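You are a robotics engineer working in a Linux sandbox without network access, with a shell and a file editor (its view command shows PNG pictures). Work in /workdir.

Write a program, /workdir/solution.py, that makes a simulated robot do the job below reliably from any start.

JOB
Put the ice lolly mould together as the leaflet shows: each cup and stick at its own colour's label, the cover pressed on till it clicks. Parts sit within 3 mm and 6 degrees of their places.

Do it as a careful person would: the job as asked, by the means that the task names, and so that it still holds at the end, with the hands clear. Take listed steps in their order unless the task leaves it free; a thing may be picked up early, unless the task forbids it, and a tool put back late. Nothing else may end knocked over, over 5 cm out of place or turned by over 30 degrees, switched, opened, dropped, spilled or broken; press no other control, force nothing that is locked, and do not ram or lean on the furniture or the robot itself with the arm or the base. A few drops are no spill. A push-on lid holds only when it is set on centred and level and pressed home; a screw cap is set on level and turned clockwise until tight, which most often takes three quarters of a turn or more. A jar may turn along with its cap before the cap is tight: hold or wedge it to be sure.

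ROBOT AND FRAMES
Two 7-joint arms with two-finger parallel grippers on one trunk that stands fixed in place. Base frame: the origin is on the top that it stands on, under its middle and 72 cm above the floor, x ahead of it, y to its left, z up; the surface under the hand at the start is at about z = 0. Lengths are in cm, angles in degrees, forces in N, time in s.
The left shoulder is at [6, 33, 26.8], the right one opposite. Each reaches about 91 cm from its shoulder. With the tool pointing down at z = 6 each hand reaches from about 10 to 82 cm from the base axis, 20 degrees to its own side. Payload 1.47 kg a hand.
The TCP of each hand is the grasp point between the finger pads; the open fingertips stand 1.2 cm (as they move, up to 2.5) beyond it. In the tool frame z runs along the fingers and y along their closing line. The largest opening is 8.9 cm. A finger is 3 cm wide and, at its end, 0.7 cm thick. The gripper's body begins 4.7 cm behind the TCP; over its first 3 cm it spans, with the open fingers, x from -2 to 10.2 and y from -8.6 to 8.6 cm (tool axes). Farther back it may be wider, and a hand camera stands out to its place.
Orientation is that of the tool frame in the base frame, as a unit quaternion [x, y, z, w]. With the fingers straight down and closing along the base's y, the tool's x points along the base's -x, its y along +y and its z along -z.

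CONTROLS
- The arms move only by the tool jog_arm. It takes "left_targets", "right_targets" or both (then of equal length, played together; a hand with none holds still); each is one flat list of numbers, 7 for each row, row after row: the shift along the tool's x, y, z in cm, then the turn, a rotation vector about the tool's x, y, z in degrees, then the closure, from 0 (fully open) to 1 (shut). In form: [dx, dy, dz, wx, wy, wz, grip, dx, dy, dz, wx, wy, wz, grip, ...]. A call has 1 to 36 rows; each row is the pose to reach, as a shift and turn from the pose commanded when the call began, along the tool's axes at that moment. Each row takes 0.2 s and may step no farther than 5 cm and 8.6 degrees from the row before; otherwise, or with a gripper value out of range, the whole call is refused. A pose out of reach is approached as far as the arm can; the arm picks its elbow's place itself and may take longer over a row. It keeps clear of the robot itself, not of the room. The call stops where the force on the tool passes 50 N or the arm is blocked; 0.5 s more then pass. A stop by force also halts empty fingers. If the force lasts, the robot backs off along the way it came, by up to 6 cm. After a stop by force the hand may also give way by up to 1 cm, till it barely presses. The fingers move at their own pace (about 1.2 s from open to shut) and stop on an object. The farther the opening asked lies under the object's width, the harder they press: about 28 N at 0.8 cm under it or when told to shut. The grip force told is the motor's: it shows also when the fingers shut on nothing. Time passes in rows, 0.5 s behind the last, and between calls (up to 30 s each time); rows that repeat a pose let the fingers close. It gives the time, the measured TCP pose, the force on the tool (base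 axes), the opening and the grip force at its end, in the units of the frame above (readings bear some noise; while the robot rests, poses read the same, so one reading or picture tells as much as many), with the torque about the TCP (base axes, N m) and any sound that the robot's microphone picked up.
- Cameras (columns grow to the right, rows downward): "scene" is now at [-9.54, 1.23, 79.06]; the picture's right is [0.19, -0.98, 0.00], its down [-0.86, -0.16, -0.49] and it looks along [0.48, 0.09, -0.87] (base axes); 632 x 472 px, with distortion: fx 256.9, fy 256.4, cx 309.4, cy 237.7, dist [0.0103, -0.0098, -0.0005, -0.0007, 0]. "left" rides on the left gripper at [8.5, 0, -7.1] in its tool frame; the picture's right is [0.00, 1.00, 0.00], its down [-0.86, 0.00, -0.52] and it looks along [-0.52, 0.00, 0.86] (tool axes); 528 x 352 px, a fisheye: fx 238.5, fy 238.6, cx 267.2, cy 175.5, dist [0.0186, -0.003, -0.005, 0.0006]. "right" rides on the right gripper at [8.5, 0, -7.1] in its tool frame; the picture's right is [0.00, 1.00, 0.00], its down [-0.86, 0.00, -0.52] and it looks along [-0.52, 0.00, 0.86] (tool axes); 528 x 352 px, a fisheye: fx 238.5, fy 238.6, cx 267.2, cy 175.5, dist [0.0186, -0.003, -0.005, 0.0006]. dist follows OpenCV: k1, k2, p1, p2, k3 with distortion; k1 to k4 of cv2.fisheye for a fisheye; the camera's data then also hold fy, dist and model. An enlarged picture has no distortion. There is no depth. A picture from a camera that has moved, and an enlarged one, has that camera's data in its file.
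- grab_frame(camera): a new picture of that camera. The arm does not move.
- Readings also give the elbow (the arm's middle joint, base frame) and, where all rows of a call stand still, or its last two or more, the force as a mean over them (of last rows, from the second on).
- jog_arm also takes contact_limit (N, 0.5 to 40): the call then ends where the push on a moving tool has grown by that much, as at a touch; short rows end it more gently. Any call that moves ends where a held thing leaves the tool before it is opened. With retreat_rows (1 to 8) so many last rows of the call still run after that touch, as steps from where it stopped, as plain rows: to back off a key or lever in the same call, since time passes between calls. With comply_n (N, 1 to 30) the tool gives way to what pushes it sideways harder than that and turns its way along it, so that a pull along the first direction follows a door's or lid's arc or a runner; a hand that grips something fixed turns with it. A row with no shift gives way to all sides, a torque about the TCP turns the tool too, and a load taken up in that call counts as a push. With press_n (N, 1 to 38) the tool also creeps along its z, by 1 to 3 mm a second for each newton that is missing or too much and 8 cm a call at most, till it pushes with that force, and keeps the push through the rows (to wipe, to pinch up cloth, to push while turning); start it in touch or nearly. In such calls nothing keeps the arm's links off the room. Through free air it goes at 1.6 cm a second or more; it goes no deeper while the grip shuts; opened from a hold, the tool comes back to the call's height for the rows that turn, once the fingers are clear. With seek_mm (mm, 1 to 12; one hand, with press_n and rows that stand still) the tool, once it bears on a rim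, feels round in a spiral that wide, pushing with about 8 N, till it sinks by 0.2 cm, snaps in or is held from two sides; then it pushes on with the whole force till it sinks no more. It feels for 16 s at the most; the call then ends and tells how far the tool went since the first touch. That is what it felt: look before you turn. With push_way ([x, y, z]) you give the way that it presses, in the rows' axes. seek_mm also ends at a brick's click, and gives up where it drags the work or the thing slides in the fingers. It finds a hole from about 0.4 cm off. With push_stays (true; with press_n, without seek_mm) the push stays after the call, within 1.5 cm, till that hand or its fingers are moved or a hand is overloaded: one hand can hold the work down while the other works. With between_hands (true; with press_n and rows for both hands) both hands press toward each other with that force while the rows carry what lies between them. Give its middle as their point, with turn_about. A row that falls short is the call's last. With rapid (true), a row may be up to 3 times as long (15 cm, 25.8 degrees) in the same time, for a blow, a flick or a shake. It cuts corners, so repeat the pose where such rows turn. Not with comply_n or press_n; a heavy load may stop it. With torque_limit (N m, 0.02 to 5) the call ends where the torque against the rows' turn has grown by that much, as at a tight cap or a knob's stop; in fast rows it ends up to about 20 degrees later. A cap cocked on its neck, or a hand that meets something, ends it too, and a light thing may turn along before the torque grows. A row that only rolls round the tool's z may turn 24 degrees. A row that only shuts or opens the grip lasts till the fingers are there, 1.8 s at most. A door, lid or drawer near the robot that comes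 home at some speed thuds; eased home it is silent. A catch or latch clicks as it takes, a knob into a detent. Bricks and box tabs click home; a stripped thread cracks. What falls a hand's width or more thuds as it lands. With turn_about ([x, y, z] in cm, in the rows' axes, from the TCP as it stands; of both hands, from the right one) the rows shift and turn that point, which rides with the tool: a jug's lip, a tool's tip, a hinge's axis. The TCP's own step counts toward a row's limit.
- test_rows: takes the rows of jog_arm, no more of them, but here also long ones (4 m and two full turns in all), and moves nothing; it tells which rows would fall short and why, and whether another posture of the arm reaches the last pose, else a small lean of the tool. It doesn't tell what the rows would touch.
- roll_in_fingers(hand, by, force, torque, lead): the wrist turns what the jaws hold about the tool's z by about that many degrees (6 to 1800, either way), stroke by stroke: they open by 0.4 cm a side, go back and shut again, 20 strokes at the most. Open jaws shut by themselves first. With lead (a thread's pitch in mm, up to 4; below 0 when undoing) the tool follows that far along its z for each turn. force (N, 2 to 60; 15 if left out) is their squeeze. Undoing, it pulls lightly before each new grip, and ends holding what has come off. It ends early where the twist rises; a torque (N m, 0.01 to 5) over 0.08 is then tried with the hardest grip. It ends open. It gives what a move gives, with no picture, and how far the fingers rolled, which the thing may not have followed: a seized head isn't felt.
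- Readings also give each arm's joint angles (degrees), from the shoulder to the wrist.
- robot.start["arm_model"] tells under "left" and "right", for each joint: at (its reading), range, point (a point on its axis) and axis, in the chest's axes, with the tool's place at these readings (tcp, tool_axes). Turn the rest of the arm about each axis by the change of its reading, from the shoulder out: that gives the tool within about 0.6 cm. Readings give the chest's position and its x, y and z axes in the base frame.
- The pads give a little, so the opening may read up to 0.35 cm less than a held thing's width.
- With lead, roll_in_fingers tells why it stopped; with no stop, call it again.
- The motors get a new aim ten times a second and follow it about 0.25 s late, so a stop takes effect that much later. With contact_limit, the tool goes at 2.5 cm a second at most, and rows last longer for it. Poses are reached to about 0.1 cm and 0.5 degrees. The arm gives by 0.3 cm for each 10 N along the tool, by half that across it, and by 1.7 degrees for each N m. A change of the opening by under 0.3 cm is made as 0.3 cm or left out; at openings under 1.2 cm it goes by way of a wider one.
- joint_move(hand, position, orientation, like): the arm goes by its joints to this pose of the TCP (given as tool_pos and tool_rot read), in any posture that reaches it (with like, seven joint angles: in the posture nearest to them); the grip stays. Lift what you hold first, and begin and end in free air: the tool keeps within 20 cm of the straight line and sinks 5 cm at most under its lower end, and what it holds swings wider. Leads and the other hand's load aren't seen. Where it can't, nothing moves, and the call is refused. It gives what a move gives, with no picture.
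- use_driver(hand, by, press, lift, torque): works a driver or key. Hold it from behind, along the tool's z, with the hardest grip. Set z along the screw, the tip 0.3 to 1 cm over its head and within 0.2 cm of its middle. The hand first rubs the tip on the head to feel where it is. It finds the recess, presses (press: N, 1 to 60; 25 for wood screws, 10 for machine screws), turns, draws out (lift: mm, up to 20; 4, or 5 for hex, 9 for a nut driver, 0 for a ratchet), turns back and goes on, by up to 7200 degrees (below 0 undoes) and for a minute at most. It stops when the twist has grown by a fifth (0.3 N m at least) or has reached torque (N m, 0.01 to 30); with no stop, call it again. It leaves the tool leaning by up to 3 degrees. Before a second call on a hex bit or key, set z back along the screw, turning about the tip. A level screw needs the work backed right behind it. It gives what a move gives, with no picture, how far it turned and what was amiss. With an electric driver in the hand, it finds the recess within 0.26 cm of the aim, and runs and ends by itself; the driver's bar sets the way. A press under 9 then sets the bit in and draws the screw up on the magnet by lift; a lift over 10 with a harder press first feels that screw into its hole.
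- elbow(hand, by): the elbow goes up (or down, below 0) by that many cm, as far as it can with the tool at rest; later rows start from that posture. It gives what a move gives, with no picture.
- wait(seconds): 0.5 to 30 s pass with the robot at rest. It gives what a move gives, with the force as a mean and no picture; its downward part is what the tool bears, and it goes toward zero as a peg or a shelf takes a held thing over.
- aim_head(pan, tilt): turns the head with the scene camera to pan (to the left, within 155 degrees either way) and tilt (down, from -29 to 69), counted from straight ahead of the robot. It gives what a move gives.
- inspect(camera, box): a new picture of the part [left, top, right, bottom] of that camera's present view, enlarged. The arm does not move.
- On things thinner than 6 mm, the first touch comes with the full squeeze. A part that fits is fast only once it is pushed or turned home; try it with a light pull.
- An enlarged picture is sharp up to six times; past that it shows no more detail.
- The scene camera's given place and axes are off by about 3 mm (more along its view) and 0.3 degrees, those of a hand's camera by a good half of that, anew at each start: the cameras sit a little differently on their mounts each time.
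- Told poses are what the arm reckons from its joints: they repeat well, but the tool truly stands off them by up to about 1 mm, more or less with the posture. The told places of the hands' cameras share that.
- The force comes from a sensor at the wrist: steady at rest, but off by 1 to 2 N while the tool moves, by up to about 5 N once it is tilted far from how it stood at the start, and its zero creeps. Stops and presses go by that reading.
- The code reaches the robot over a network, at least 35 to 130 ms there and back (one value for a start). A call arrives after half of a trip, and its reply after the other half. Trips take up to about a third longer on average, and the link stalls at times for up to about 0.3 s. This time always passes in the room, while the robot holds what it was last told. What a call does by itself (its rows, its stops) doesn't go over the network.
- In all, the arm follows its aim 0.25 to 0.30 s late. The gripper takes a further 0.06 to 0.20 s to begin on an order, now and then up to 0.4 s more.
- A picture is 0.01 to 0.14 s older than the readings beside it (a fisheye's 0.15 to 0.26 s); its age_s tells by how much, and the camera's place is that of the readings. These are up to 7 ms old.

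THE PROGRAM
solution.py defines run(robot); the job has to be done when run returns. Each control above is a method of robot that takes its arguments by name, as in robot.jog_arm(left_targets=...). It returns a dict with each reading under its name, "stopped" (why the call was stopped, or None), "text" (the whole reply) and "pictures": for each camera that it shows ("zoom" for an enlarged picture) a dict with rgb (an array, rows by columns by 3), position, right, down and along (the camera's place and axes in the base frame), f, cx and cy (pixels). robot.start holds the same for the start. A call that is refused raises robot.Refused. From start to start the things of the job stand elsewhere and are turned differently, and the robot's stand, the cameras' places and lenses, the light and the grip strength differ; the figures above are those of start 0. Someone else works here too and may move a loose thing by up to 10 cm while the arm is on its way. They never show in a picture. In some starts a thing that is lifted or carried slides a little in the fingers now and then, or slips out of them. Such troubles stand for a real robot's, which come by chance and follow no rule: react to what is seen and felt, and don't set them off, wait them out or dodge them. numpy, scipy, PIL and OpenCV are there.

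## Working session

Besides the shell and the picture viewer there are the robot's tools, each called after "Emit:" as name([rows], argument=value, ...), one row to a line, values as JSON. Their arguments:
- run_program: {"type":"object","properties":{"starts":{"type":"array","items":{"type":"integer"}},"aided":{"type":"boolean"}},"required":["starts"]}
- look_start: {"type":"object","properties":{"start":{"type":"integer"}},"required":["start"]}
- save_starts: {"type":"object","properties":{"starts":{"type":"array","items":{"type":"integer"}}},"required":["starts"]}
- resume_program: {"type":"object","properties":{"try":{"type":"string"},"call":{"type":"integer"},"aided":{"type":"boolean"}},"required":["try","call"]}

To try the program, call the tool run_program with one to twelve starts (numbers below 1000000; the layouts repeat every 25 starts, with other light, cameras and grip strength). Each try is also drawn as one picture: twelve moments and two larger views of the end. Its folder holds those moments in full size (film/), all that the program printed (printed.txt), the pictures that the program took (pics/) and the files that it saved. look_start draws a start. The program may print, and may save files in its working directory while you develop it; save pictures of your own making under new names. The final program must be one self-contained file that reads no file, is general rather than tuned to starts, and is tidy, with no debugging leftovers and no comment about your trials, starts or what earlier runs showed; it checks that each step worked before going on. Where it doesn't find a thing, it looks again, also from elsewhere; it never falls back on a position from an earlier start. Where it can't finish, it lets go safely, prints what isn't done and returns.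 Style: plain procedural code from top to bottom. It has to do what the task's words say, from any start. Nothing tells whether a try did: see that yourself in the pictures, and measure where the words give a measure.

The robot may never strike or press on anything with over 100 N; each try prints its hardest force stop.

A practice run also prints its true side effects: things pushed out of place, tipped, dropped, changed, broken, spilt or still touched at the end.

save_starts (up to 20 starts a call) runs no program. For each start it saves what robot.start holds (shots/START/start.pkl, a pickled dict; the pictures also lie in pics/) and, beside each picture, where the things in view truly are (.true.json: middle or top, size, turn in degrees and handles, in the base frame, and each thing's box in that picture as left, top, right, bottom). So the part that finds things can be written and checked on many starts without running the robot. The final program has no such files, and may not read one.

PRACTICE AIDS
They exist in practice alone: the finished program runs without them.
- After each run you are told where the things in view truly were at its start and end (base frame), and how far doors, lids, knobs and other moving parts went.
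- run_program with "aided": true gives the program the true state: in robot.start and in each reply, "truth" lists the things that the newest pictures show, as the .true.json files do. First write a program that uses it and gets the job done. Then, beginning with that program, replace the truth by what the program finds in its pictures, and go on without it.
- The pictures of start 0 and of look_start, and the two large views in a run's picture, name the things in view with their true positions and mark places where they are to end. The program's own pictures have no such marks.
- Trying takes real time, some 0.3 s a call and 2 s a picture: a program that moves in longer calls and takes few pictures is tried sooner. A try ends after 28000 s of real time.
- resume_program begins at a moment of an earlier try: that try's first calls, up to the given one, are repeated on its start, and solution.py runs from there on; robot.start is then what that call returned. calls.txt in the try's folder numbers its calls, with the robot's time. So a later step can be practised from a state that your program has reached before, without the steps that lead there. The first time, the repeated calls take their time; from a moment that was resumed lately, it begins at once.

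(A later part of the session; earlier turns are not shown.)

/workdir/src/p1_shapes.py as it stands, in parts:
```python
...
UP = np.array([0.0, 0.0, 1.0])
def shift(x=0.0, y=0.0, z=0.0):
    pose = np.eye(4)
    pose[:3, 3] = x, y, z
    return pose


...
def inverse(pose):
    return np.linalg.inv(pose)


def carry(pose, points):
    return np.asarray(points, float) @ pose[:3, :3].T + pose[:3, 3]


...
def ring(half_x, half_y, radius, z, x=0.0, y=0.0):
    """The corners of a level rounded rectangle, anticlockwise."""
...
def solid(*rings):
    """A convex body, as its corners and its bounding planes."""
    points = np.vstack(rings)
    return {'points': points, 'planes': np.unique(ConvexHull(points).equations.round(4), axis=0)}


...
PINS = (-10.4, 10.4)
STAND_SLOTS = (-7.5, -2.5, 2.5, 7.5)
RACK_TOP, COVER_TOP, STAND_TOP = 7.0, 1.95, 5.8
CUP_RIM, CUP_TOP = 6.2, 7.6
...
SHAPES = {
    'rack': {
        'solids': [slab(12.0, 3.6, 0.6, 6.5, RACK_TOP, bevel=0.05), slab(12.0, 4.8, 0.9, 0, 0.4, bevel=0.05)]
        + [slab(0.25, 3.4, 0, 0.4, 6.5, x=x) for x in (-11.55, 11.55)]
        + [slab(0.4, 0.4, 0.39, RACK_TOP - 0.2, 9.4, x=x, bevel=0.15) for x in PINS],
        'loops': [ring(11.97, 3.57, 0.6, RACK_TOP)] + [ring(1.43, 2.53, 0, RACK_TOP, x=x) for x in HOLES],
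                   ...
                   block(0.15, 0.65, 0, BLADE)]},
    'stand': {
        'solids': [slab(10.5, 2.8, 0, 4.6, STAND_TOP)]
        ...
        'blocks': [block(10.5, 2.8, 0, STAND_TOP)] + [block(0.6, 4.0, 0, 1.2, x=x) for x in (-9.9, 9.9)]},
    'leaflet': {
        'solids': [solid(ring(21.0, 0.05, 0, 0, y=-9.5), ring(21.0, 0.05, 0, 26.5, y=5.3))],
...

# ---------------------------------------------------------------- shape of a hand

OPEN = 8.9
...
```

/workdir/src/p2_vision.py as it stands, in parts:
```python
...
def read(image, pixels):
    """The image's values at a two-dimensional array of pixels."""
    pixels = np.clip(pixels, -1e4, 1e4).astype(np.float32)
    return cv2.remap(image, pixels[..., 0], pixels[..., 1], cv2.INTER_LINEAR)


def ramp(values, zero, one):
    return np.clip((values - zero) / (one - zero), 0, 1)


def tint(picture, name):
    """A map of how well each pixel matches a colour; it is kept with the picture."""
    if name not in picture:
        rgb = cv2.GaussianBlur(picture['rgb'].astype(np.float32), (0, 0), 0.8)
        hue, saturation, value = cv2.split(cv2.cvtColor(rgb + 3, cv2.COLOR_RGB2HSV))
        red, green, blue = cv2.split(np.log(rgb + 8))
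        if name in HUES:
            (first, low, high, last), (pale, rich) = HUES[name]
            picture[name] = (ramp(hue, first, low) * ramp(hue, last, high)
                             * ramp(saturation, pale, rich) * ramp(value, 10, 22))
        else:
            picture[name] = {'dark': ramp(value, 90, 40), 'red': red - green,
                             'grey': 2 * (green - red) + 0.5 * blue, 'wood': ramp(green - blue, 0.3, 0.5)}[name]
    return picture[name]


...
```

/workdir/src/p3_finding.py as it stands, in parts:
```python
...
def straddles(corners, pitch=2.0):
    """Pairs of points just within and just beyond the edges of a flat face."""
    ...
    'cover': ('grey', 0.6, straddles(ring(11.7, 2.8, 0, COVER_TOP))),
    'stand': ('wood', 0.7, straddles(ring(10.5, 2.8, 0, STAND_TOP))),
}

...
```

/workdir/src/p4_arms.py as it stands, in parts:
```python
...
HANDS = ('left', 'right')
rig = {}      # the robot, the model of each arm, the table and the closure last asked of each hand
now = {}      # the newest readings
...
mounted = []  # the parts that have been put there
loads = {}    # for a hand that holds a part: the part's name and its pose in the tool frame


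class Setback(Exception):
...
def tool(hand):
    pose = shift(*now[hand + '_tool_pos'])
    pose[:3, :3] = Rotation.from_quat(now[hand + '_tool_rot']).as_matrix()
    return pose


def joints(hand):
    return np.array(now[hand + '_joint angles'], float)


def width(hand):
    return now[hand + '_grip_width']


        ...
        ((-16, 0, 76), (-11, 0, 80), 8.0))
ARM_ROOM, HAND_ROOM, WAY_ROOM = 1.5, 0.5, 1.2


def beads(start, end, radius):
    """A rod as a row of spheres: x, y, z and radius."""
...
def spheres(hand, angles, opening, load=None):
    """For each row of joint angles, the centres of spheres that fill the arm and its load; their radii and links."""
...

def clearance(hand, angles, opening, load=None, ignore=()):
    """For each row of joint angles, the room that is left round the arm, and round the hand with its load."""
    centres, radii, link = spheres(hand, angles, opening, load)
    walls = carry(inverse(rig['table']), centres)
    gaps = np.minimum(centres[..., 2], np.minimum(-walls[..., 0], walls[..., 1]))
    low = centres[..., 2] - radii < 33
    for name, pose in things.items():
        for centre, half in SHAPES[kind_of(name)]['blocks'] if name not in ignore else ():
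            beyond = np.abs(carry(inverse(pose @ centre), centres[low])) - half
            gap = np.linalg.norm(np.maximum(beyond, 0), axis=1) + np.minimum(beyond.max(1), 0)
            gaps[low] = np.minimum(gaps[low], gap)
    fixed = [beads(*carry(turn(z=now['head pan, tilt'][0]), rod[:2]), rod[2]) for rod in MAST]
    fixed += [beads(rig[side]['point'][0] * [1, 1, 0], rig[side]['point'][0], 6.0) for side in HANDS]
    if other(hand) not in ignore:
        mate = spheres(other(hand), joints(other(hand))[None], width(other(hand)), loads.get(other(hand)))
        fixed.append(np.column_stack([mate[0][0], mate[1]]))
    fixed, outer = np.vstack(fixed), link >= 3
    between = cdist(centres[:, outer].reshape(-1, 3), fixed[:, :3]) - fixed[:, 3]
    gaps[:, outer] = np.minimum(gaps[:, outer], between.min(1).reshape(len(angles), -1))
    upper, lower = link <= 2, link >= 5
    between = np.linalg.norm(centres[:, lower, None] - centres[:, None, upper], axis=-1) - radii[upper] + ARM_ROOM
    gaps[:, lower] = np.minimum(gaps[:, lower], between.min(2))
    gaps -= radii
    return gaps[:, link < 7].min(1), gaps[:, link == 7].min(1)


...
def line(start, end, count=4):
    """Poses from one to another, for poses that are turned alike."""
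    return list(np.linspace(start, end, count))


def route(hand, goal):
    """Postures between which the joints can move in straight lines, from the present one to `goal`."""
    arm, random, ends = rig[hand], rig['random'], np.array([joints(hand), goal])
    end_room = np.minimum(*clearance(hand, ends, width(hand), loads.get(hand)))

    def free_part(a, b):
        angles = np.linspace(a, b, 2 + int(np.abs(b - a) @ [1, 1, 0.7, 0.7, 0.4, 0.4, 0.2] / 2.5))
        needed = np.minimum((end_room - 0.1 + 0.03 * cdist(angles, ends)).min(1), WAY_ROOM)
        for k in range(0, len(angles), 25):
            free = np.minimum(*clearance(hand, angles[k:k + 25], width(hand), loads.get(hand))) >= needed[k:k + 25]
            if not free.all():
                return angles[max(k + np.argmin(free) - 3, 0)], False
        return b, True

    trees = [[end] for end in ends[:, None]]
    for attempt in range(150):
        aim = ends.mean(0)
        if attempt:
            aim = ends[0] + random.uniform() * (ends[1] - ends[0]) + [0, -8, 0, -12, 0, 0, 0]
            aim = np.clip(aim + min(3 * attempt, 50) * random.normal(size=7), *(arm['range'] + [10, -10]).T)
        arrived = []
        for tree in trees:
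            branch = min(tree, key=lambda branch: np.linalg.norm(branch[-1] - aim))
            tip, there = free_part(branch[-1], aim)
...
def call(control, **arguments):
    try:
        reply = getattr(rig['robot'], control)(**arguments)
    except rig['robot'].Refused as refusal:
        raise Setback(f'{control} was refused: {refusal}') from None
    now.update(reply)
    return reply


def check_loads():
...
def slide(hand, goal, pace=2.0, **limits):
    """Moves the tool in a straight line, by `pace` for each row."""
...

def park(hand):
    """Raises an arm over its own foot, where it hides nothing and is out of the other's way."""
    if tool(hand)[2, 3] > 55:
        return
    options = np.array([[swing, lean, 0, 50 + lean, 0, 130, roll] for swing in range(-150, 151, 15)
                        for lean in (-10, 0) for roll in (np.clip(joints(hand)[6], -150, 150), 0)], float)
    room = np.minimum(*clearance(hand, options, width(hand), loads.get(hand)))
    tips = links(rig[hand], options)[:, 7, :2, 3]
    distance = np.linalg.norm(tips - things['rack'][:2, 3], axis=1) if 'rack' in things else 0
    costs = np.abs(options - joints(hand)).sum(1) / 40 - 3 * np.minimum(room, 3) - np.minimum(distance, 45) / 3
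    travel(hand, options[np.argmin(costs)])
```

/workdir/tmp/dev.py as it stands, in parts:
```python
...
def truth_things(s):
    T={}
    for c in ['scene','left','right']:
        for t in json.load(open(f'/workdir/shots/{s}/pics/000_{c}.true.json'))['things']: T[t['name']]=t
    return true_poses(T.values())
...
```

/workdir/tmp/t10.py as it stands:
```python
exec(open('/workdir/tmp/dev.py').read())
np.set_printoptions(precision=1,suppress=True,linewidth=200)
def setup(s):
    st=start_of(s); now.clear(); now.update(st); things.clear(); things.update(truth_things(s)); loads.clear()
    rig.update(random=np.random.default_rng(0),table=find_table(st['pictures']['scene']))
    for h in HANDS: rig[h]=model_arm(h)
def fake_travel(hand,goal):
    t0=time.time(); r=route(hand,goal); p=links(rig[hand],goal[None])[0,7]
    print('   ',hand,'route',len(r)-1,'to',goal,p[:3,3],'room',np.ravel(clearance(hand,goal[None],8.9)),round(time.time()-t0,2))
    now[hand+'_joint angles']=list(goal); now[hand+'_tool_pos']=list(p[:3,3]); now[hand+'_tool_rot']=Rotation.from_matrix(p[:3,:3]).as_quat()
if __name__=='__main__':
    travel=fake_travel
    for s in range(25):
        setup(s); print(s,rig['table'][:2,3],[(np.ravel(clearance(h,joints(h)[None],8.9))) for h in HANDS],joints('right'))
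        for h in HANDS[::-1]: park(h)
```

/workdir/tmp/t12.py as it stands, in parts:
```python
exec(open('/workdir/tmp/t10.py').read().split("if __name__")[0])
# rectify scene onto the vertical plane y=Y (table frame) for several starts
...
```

View /workdir/tmp/a.png

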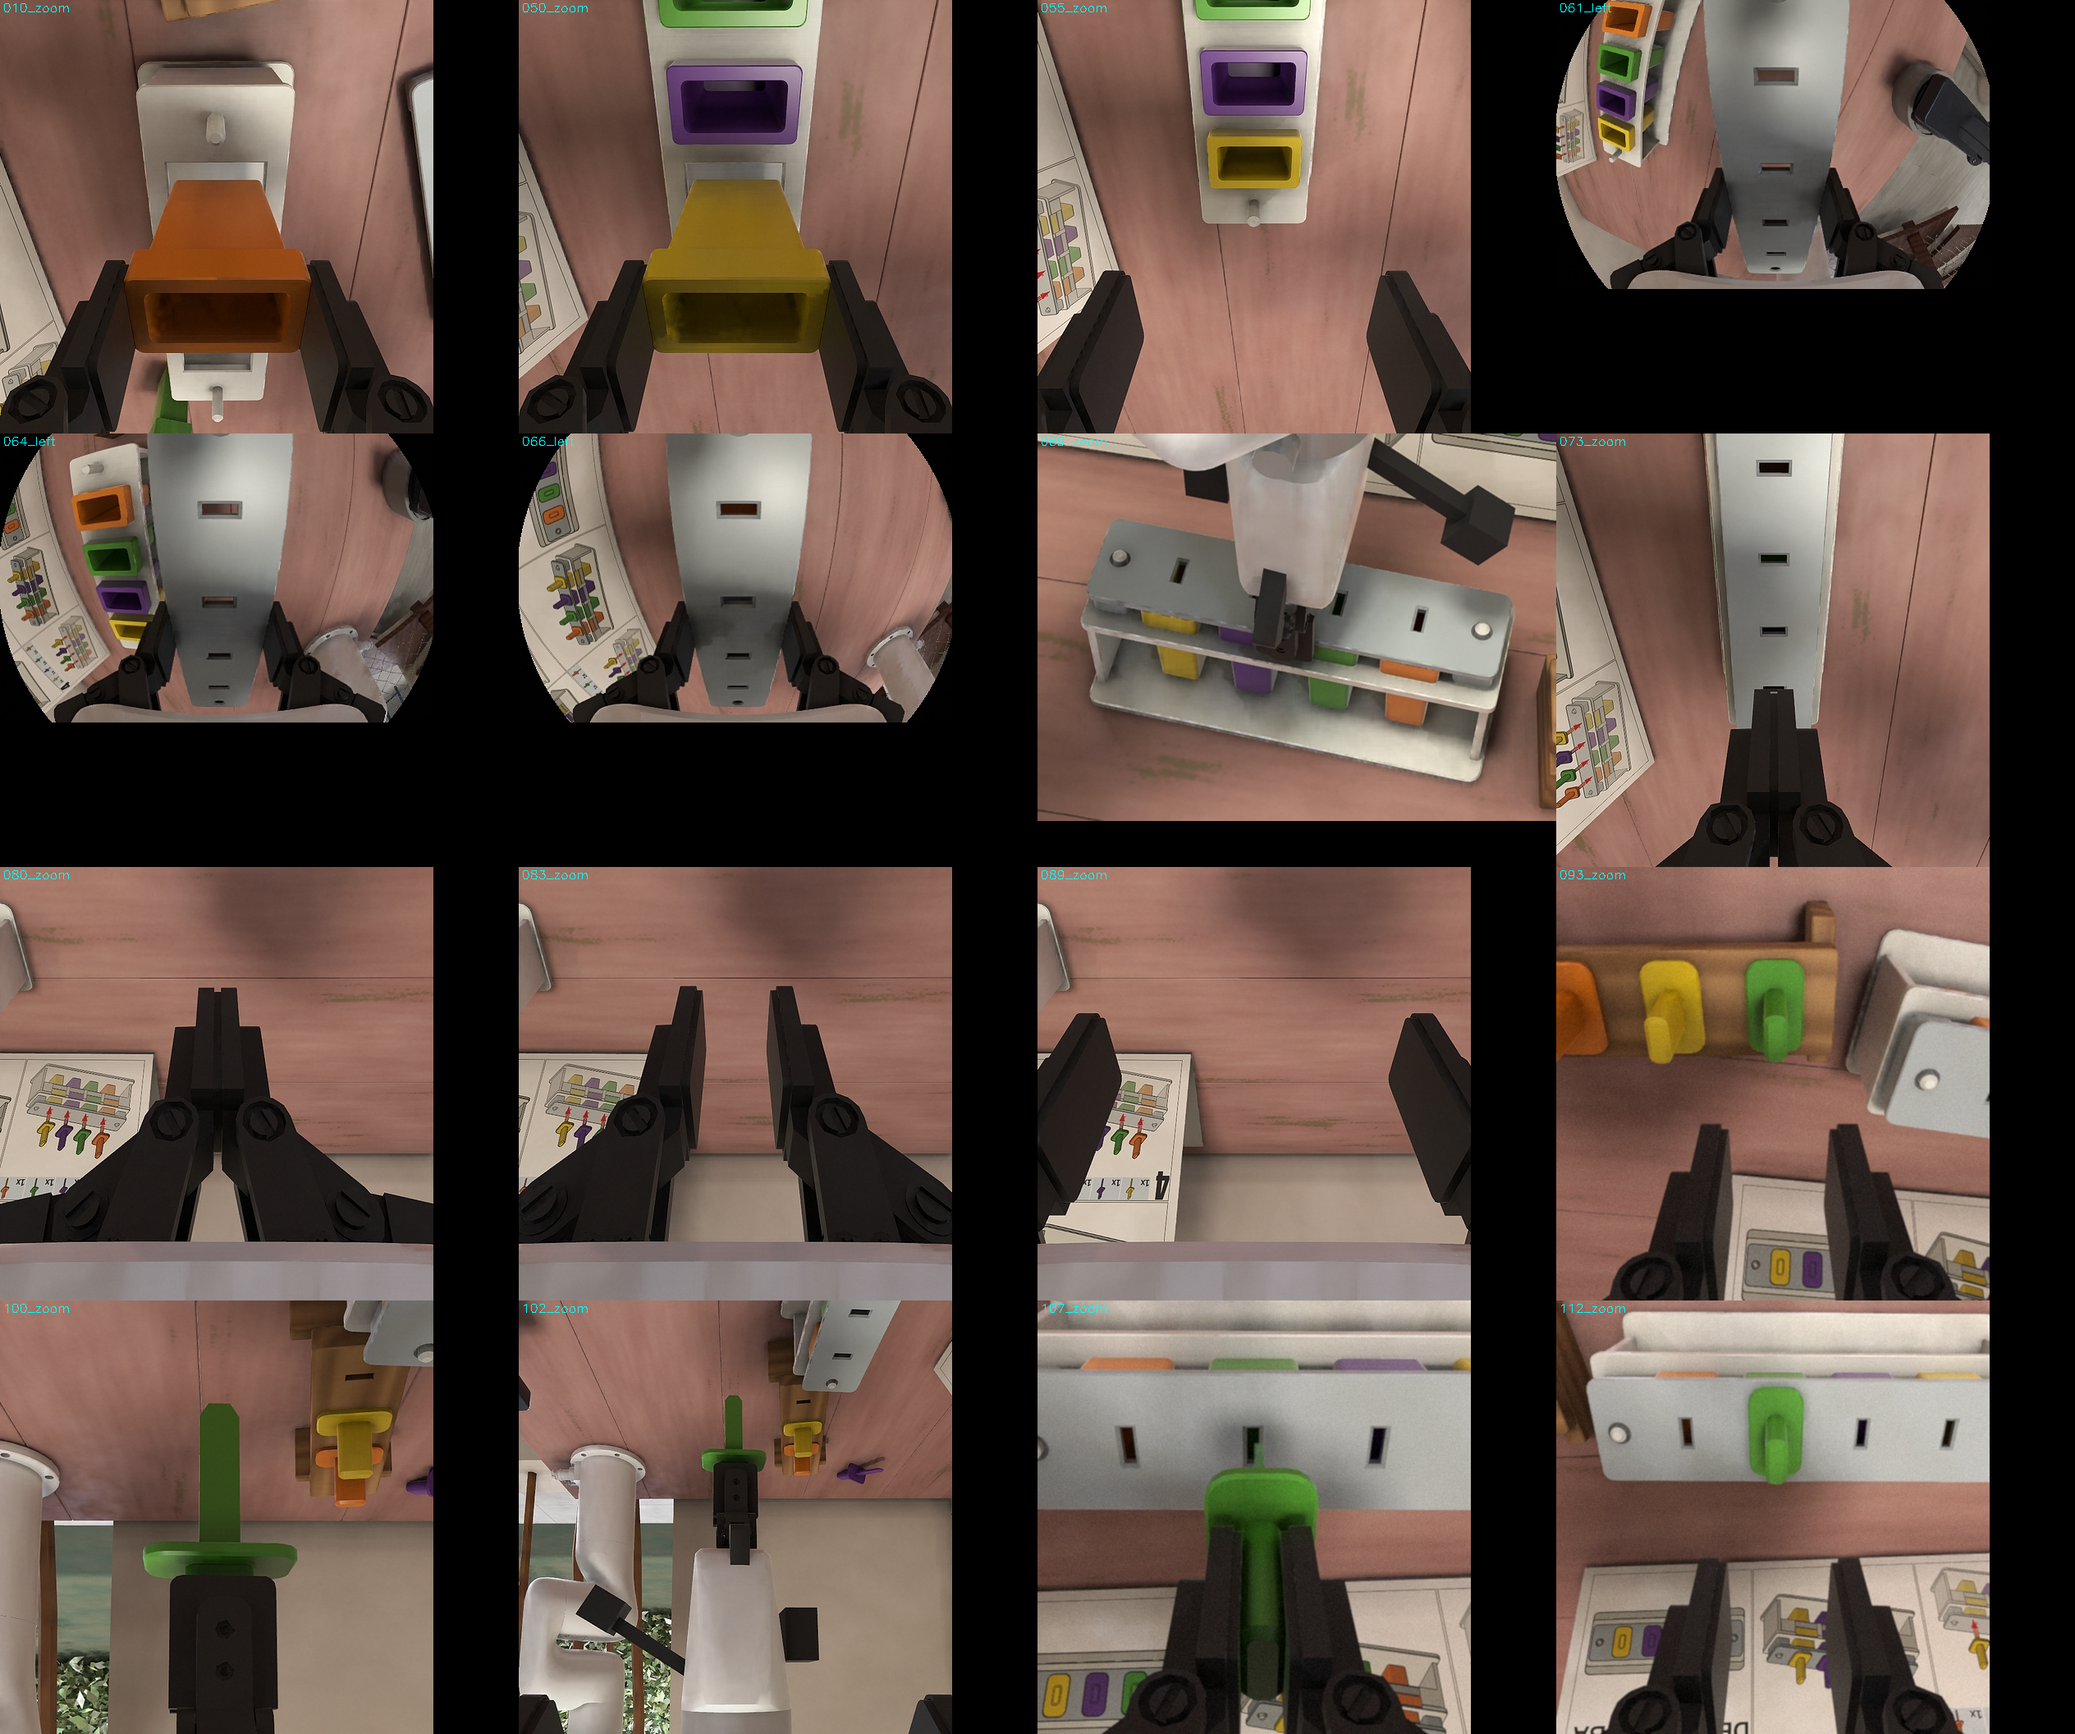

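```bash
cd /workdir; python - <<'E'
import re
p='src/p4_arms.py'; s=open(p).read()
s=s.replace("""ARM_ROOM, HAND_ROOM, WAY_ROOM = 1.5, 0.5, 1.2
""","""ARM_ROOM, HAND_ROOM, WAY_ROOM = 1.5, 0.5, 1.2
# The walls stand this far off the table; the side wall gives way to a barred window behind its jamb.
WALL, JAMB, BARS = 1.5, -61.0, 8.0
""")
s=s.replace("""def clearance(hand, angles, opening, load=None, ignore=()):""","""def clearance(hand, angles, opening, load=None, ignore=(), floor=0.0):""")
s=s.replace("""    walls = carry(inverse(rig['table']), centres)
    gaps = np.minimum(centres[..., 2], np.minimum(-walls[..., 0], walls[..., 1]))
""","""    x, y, z = np.moveaxis(carry(inverse(rig['table']), centres), -1, 0)
    gaps = np.min([z - floor, WALL - x, y + BARS, np.hypot(np.maximum(JAMB - x, 0), np.maximum(y + WALL, 0))], 0)
""")
s=s.replace("low = centres[..., 2] - radii < 33","low = z - radii < 33")
s=s.replace("""    end_room = np.minimum(*clearance(hand, ends, width(hand), loads.get(hand)))

    def free_part(a, b):""","""
    def room(angles):
        return np.minimum(*clearance(hand, angles, width(hand), loads.get(hand), floor=LOOSE_TOP))

    def free_part(a, b):""")
s=s.replace("free = np.minimum(*clearance(hand, angles[k:k + 25], width(hand), loads.get(hand))) >= needed[k:k + 25]","free = room(angles[k:k + 25]) >= needed[k:k + 25]")
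s=s.replace("    trees = [[end] for end in ends[:, None]]\n","    end_room, trees = room(ends), [[end] for end in ends[:, None]]\n")
s=s.replace("ARM_ROOM, HAND_ROOM, WAY_ROOM = 1.5, 0.5, 1.2\n","ARM_ROOM, HAND_ROOM, WAY_ROOM = 1.5, 0.5, 1.2\nLOOSE_TOP = 10.0  # nothing that may be moved about stands higher\n")
s=s.replace("""    now.update(reply)
    return reply
""","""    now.update(reply)
    sounds.extend(line for line in reply['text'].splitlines() if line.startswith('heard'))
    return reply
""")
s=s.replace("""loads = {}    # for a hand that holds a part: the part's name and its pose in the tool frame
""","""loads = {}    # for a hand that holds a part: the part's name and its pose in the tool frame
sounds = []   # what the microphone has picked up
""")
s=s[:s.index('def park(hand)')]+'''def rise(hand, height=14.0):
    """Lifts a hand straight up until its fingertips and what it holds are at least this high."""
    centres, radii, link = spheres(hand, joints(hand)[None], width(hand), loads.get(hand))
    lacking = height - (centres[0, :, 2] - radii)[link == 7].min()
    if lacking > 0.5:
        slide(hand, shift(z=lacking) @ tool(hand))


def park(hand):
    """Raises an arm on its own side, where it hides nothing and is out of the other's way."""
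    if tool(hand)[2, 3] > 55:
        return
    rise(hand)
    options = np.array([[swing, lean, 0, 45 + lean, 0, 135, roll] for swing in range(-45, 46, 5)
                        for lean in (-15, 0) for roll in (np.clip(joints(hand)[6], -150, 150), -90, 0, 90)], float)
    room = np.minimum(*clearance(hand, options, width(hand), loads.get(hand)))
    costs = np.abs(options - joints(hand)).sum(1) / 100 + np.abs(options[:, 0] + 25) / 10 - 4 * np.minimum(room, 2.5)
    travel(hand, options[np.argmin(costs)])
'''
open(p,'w').write(s)

p='src/p1_shapes.py'; s=open(p).read()
a=s.index("    'stand': {"); b=s.index("    'leaflet': {")
s=s[:a]+s[b:]
s=s.replace("STAND_SLOTS = (-7.5, -2.5, 2.5, 7.5)\n","")
s=s.replace("""
# ---------------------------------------------------------------- shape of a hand""","""# What shows of the rack with its cover on, and of a stick in a slot.
COVERED_RACK = {
    'solids': SHAPES['rack']['solids'] + [solid(body['points'] + RACK_TOP * UP) for body in SHAPES['cover']['solids']],
    'loops': [loop + RACK_TOP * UP for loop in SHAPES['cover']['loops']] + SHAPES['rack']['loops'][:1]}
SLOTTED_STICK = {'solids': SHAPES['stick']['solids'][:2], 'loops': []}

# ---------------------------------------------------------------- shape of a hand""")
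open(p,'w').write(s)
p='src/p3_finding.py'; s=open(p).read()
s=s.replace("    'stand': ('wood', 0.7, straddles(ring(10.5, 2.8, 0, STAND_TOP))),\n","")
open(p,'w').write(s)
p='src/p2_vision.py'; s=open(p).read()
s=s.replace("""{'dark': ramp(value, 90, 40), 'red': red - green,
                             'grey': 2 * (green - red) + 0.5 * blue, 'wood': ramp(green - blue, 0.3, 0.5)}[name]""","""{'dark': ramp(value, 90, 40), 'red': red - green,
                             'grey': 2 * (green - red) + 0.5 * blue}[name]""")
open(p,'w').write(s)
E
cat > tmp/t13.py <<'E'
exec(open('/workdir/tmp/t10.py').read().split("if __name__")[0].replace("things.update(truth_things(s))","things.update({k:v for k,v in truth_things(s).items() if k!='stand'})"))
travel=fake_travel
rise=lambda h:None
for s in range(25):
    setup(s); print(s,rig['table'][:2,3],[(np.ravel(clearance(h,joints(h)[None],8.9))) for h in HANDS],joints('right'))
    for h in HANDS[::-1]: park(h)
E
sed -i "s/things.update(truth_things(s))/things.update({k:v for k,v in truth_things(s).items() if k!='stand'})/" tmp/t10.py; python tmp/t13.py | cut -c1-170
```

```text
0 [ 75.5 -43.5] [array([18.7, 18.3]), array([-1. , 11.2])] [  19.4  -26.9   -4.1  130.5   -2.    76.2 -163.9]
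    right route 2 to [  -5.  -15.    0.   30.    0.  135. -150.] [ 23.7 -34.5  74. ] room [4.7 2.7] 0.03
    left route 1 to [ -25.   -15.     0.    30.     0.   135.  -138.4] [22.1 40.5 74. ] room [18.7 16.1] 0.02
1 [ 74. -48.] [array([18.8, 20.5]), array([-1.8, 10.2])] [  43.5  -17.9  -35.   125.4  -10.8   69.8 -166.5]
    right route 2 to [ -25.  -15.    0.   30.    0.  135. -150.] [ 22.1 -40.5  74. ] room [6.9 3.7] 0.06
    left route 1 to [ -25.     0.     0.    45.     0.   135.  -140.9] [34.6 46.3 61.1] room [16.9 15.9] 0.02
2 [ 75. -53.] [array([15.1, 16. ]), array([-0.3, 18.5])] [  59.4  -40.6  -22.8  124.6  -14.6   93.7 -139. ]
    right route 1 to [ -25.  -15.    0.   30.    0.  135. -139.] [ 22.1 -40.5  74. ] room [11.9  9.8] 0.02
    left route 1 to [ -25.     0.     0.    45.     0.   135.  -149.1] [34.7 46.3 61.1] room [13.1 15.1] 0.02
3 [ 73. -43.] [array([18.8, 21. ]), array([-4.6,  9.8])] [  28.9  -28.5  -12.   124.8   -5.7   83.2 -160.9]
    right route 1 to [-10. -15.   0.  30.   0. 135. -90.] [ 23.5 -36.1  74. ] room [4.2 2.6] 0.02
    left route 1 to [ -25.   -15.     0.    30.     0.   135.  -138.3] [22.2 40.5 74. ] room [18.8 16.2] 0.02
4 [ 74.5 -43.5] [array([18. , 14.4]), array([-1.4, 14.4])] [  38.2  -26.9   -6.8  120.8   -3.1   86.  -147.5]
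    right route 3 to [  -5.   -15.     0.    30.     0.   135.  -147.5] [ 23.7 -34.6  74. ] room [4.7 2.9] 0.06
    left route 1 to [ -25.   -15.     0.    30.     0.   135.  -142.3] [22.1 40.5 74. ] room [16.9 15.7] 0.02
5 [ 73.5 -43. ] [array([17.1, 17.5]), array([-3.7,  8.2])] [  26.9  -31.9  -12.7  133.8   -6.8   77.6 -162.4]
    right route 1 to [-10. -15.   0.  30.   0. 135. -90.] [ 23.5 -36.1  74. ] room [4.3 2.6] 0.02
    left route 1 to [ -25.    0.    0.   45.    0.  135. -150.] [34.6 46.3 61.1] room [18. 15.] 0.02
6 [ 10.8 -69.7] [array([18.3,  7.5]), array([7. , 5.6])] [-55.1 -61.1  19.6 140.8  17.4  98.4 137.3]
    right route 1 to [-25.  -15.    0.   30.    0.  135.  137.3] [ 22.1 -40.5  74. ] room [8.6 8.3] 0.02
    left route 1 to [ -25.     0.     0.    45.     0.   135.  -138.5] [34.6 46.3 61.1] room [18.7 16.2] 0.02
7 [ 74.  -43.5] [array([18.8, 19.3]), array([-1.8, 14.6])] [  27.5  -21.3   -7.5  127.4   -2.9   73.8 -158.8]
    right route 3 to [  -5.  -15.    0.   30.    0.  135. -150.] [ 23.7 -34.5  74. ] room [4.8 2.7] 0.05
    left route 1 to [ -25.    0.    0.   45.    0.  135. -150.] [34.6 46.4 61.1] room [18.8 15. ] 0.02
8 [ 74.5 -42.5] [array([15.3, 10.9]), array([-2.3, 10.9])] [  39.7  -24.6   -6.8  117.6   -3.    86.9 -146.4]
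    right route 3 to [   0.   -15.     0.    30.     0.   135.  -146.4] [ 23.8 -33.   74. ] room [3.5 3. ] 0.06
    left route 1 to [ -25.   -15.     0.    30.     0.   135.  -138.3] [22.1 40.5 74. ] room [18.8 16.2] 0.02
9 [ 74.5 -62.5] [array([16.1, 16.2]), array([11. ,  7.3])] [-66.  -20.4  39.2 125.5  13.5  71.2 146.9]
    right route 1 to [-25.  -15.    0.   30.    0.  135.  146.9] [ 22.1 -40.5  74. ] room [17.9 15.2] 0.02
    left route 1 to [ -25.     0.     0.    45.     0.   135.  -124.3] [34.6 46.3 61.1] room [17.8 16.2] 0.02
10 [ 75. -44.] [array([15.6,  9.5]), array([-0.8,  9.5])] [  39.9  -24.6   -7.   122.2   -2.9   82.3 -146.1]
    right route 3 to [ -10.   -15.     0.    30.     0.   135.  -146.1] [ 23.5 -36.1  74. ] room [5.3 2.6] 0.05
    left route 1 to [ -25.   -15.     0.    30.     0.   135.  -138.4] [22.1 40.5 74. ] room [18.4 16.2] 0.02
11 [ 74.  -42.5] [array([18.4, 14.9]), array([-2.2, 14.7])] [  32.1  -33.5   -4.9  127.4   -2.7   86.  -151.8]
    right route 1 to [   0.  -15.    0.   30.    0.  135. -150.] [ 23.7 -33.   74. ] room [3.5 2.7] 0.02
    left route 1 to [ -25.   -15.     0.    30.     0.   135.  -140.7] [22.1 40.5 74. ] room [17.8 15.9] 0.02
12 [ 74. -53.] [array([17.9, 15.3]), array([-2.1, 15.3])] [  51.4  -40.6  -28.1  123.1  -17.9   93.8 -151.9]
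    right route 1 to [ -25.  -15.    0.   30.    0.  135. -150.] [ 22.1 -40.5  74. ] room [11.9  8.7] 0.02
    left route 1 to [ -25.    0.    0.   45.    0.  135. -139.] [34.6 46.3 61.1] room [16.1 16.1] 0.02
13 [ 74.  -62.5] [array([18.8, 13.2]), array([11.5,  7.9])] [-54.6 -34.2  19.  122.2  10.5  90.6 141.4]
    right route 1 to [-25.  -15.    0.   30.    0.  135.  141.4] [ 22.1 -40.5  74. ] room [18.8 15.6] 0.02
    left route 1 to [ -25.     0.     0.    45.     0.   135.  -133.7] [34.6 46.3 61.1] room [16.5 16.7] 0.02
14 [ 74.5 -72. ] [array([17.7, 16. ]), array([17.7, 17.7])] [-64.4 -26.6  34.  121.5  14.7  81.4 144.4]
    right route 1 to [-25.  -15.    0.   30.    0.  135.  144.4] [ 22.1 -40.5  74. ] room [18.8 15.3] 0.02
    left route 1 to [ -25.     0.     0.    45.     0.   135.  -128.2] [34.6 46.4 61.1] room [18.8 16.5] 0.02
15 [ 74. -43.] [array([18.2, 11.9]), array([-2.1, 11.9])] [  38.4  -26.4   -6.5  123.7   -3.1   82.6 -147. ]
    right route 3 to [-10. -15.   0.  30.   0. 135. -90.] [ 23.5 -36.1  74. ] room [4.3 2.6] 0.1
    left route 1 to [ -25.   -15.     0.    30.     0.   135.  -138.6] [22.1 40.5 74. ] room [17.8 16.2] 0.02
16 [ 74.  -48.5] [array([18.8, 18.3]), array([-2.2, 14.6])] [  41.5  -32.4  -23.   132.7  -12.4   77.9 -155.6]
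    right route 2 to [ -25.  -15.    0.   30.    0.  135. -150.] [ 22.1 -40.5  73.9] room [7.4 4.2] 0.06
    left route 1 to [ -25.   -15.     0.    30.     0.   135.  -141.2] [22.1 40.5 74. ] room [18.8 15.9] 0.02
17 [ 75.  -53.5] [array([18.1, 12. ]), array([7. , 4.1])] [-64.9 -19.5  45.9 119.8  14.4  74.5 155.5]
    right route 1 to [-25. -15.   0.  30.   0. 135. 150.] [ 22.1 -40.5  74. ] room [12.4  6.5] 0.02
    left route 1 to [ -25.     0.     0.    45.     0.   135.  -141.7] [34.7 46.3 61.1] room [18.8 15.8] 0.02
18 [ 68.5 -47.5] [array([17. , 10.5]), array([-1.9, 10.5])] [  41.   -29.2   -9.5  124.7   -4.7   84.2 -146.8]
    right route 1 to [ -25.   -15.     0.    30.     0.   135.  -146.8] [ 22.1 -40.5  74. ] room [6.1 3.5] 0.02
    left route 1 to [ -25.   -15.     0.    30.     0.   135.  -138.7] [22.2 40.5 74. ] room [17.4 16.1] 0.02
19 [ 74.5 -64. ] [array([18.8, 15.8]), array([8.6, 5. ])] [-64.  -23.9  27.6 119.2  10.9  82.3 140.1]
    right route 1 to [-25.  -15.    0.   30.    0.  135.  140.1] [ 22.1 -40.5  74. ] room [18.5 15.7] 0.02
    left route 1 to [ -25.     0.     0.    45.     0.   135.  -128.1] [34.6 46.3 61.1] room [18.  16.5] 0.02
20 [ 74.  -62.5] [array([17.5, 18.5]), array([5.3, 1.7])] [-54.4 -24.3  16.6 124.3   6.9  79.2 139.5]
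    right route 1 to [-25.  -15.    0.   30.    0.  135.  139.5] [ 22.1 -40.5  74. ] room [18.8 15.7] 0.02
    left route 1 to [ -25.     0.     0.    45.     0.   135.  -130.4] [34.7 46.4 61.1] room [16.3 16.7] 0.02
21 [ 75.  -43.5] [array([18.8, 16.1]), array([-0.9, 16.1])] [  32.1  -16.1   -8.7  124.    -2.5   72.  -155.5]
    right route 2 to [  -5.  -15.    0.   30.    0.  135. -150.] [ 23.7 -34.5  74. ] room [4.8 2.7] 0.43
    left route 1 to [ -25.   -15.     0.    30.     0.   135.  -138.2] [22.1 40.5 74. ] room [18.5 16.2] 0.02
22 [ 75. -63.] [array([18.8, 17.5]), array([14.6, 10.9])] [-51.3 -35.9  19.5 123.1  11.3  91.2 145. ]
    right route 1 to [-25. -15.   0.  30.   0. 135. 145.] [ 22.1 -40.5  74. ] room [18.2 15.3] 0.02
    left route 1 to [ -25.     0.     0.    45.     0.   135.  -127.9] [34.7 46.3 61.1] room [16.7 16.5] 0.02
23 [ 74. -43.] [array([17.7, 15. ]), array([-1.9, 14.4])] [  31.5  -34.3   -4.9  124.    -2.9   90.1 -152.5]
    right route 2 to [-10. -15.   0.  30.   0. 135. -90.] [ 23.5 -36.1  74. ] room [4.2 2.6] 0.04
    left route 1 to [ -25.   -15.     0.    30.     0.   135.  -138.5] [22.1 40.5 74. ] room [16.7 16.1] 0.02
24 [ 74.5 -53.5] [array([11.5, 12.4]), array([9.2, 9. ])] [-91.9 -64.9  55.1 129.6  48.5  97.3 127.6]
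    right route 1 to [-25.  -15.    0.   30.    0.  135.  127.6] [ 22.1 -40.5  74. ] room [12.4  7.5] 0.03
    left route 1 to [ -25.     0.     0.    45.     0.   135.  -140.3] [34.6 46.4 61.1] room [18.8 15.9] 0.02
```

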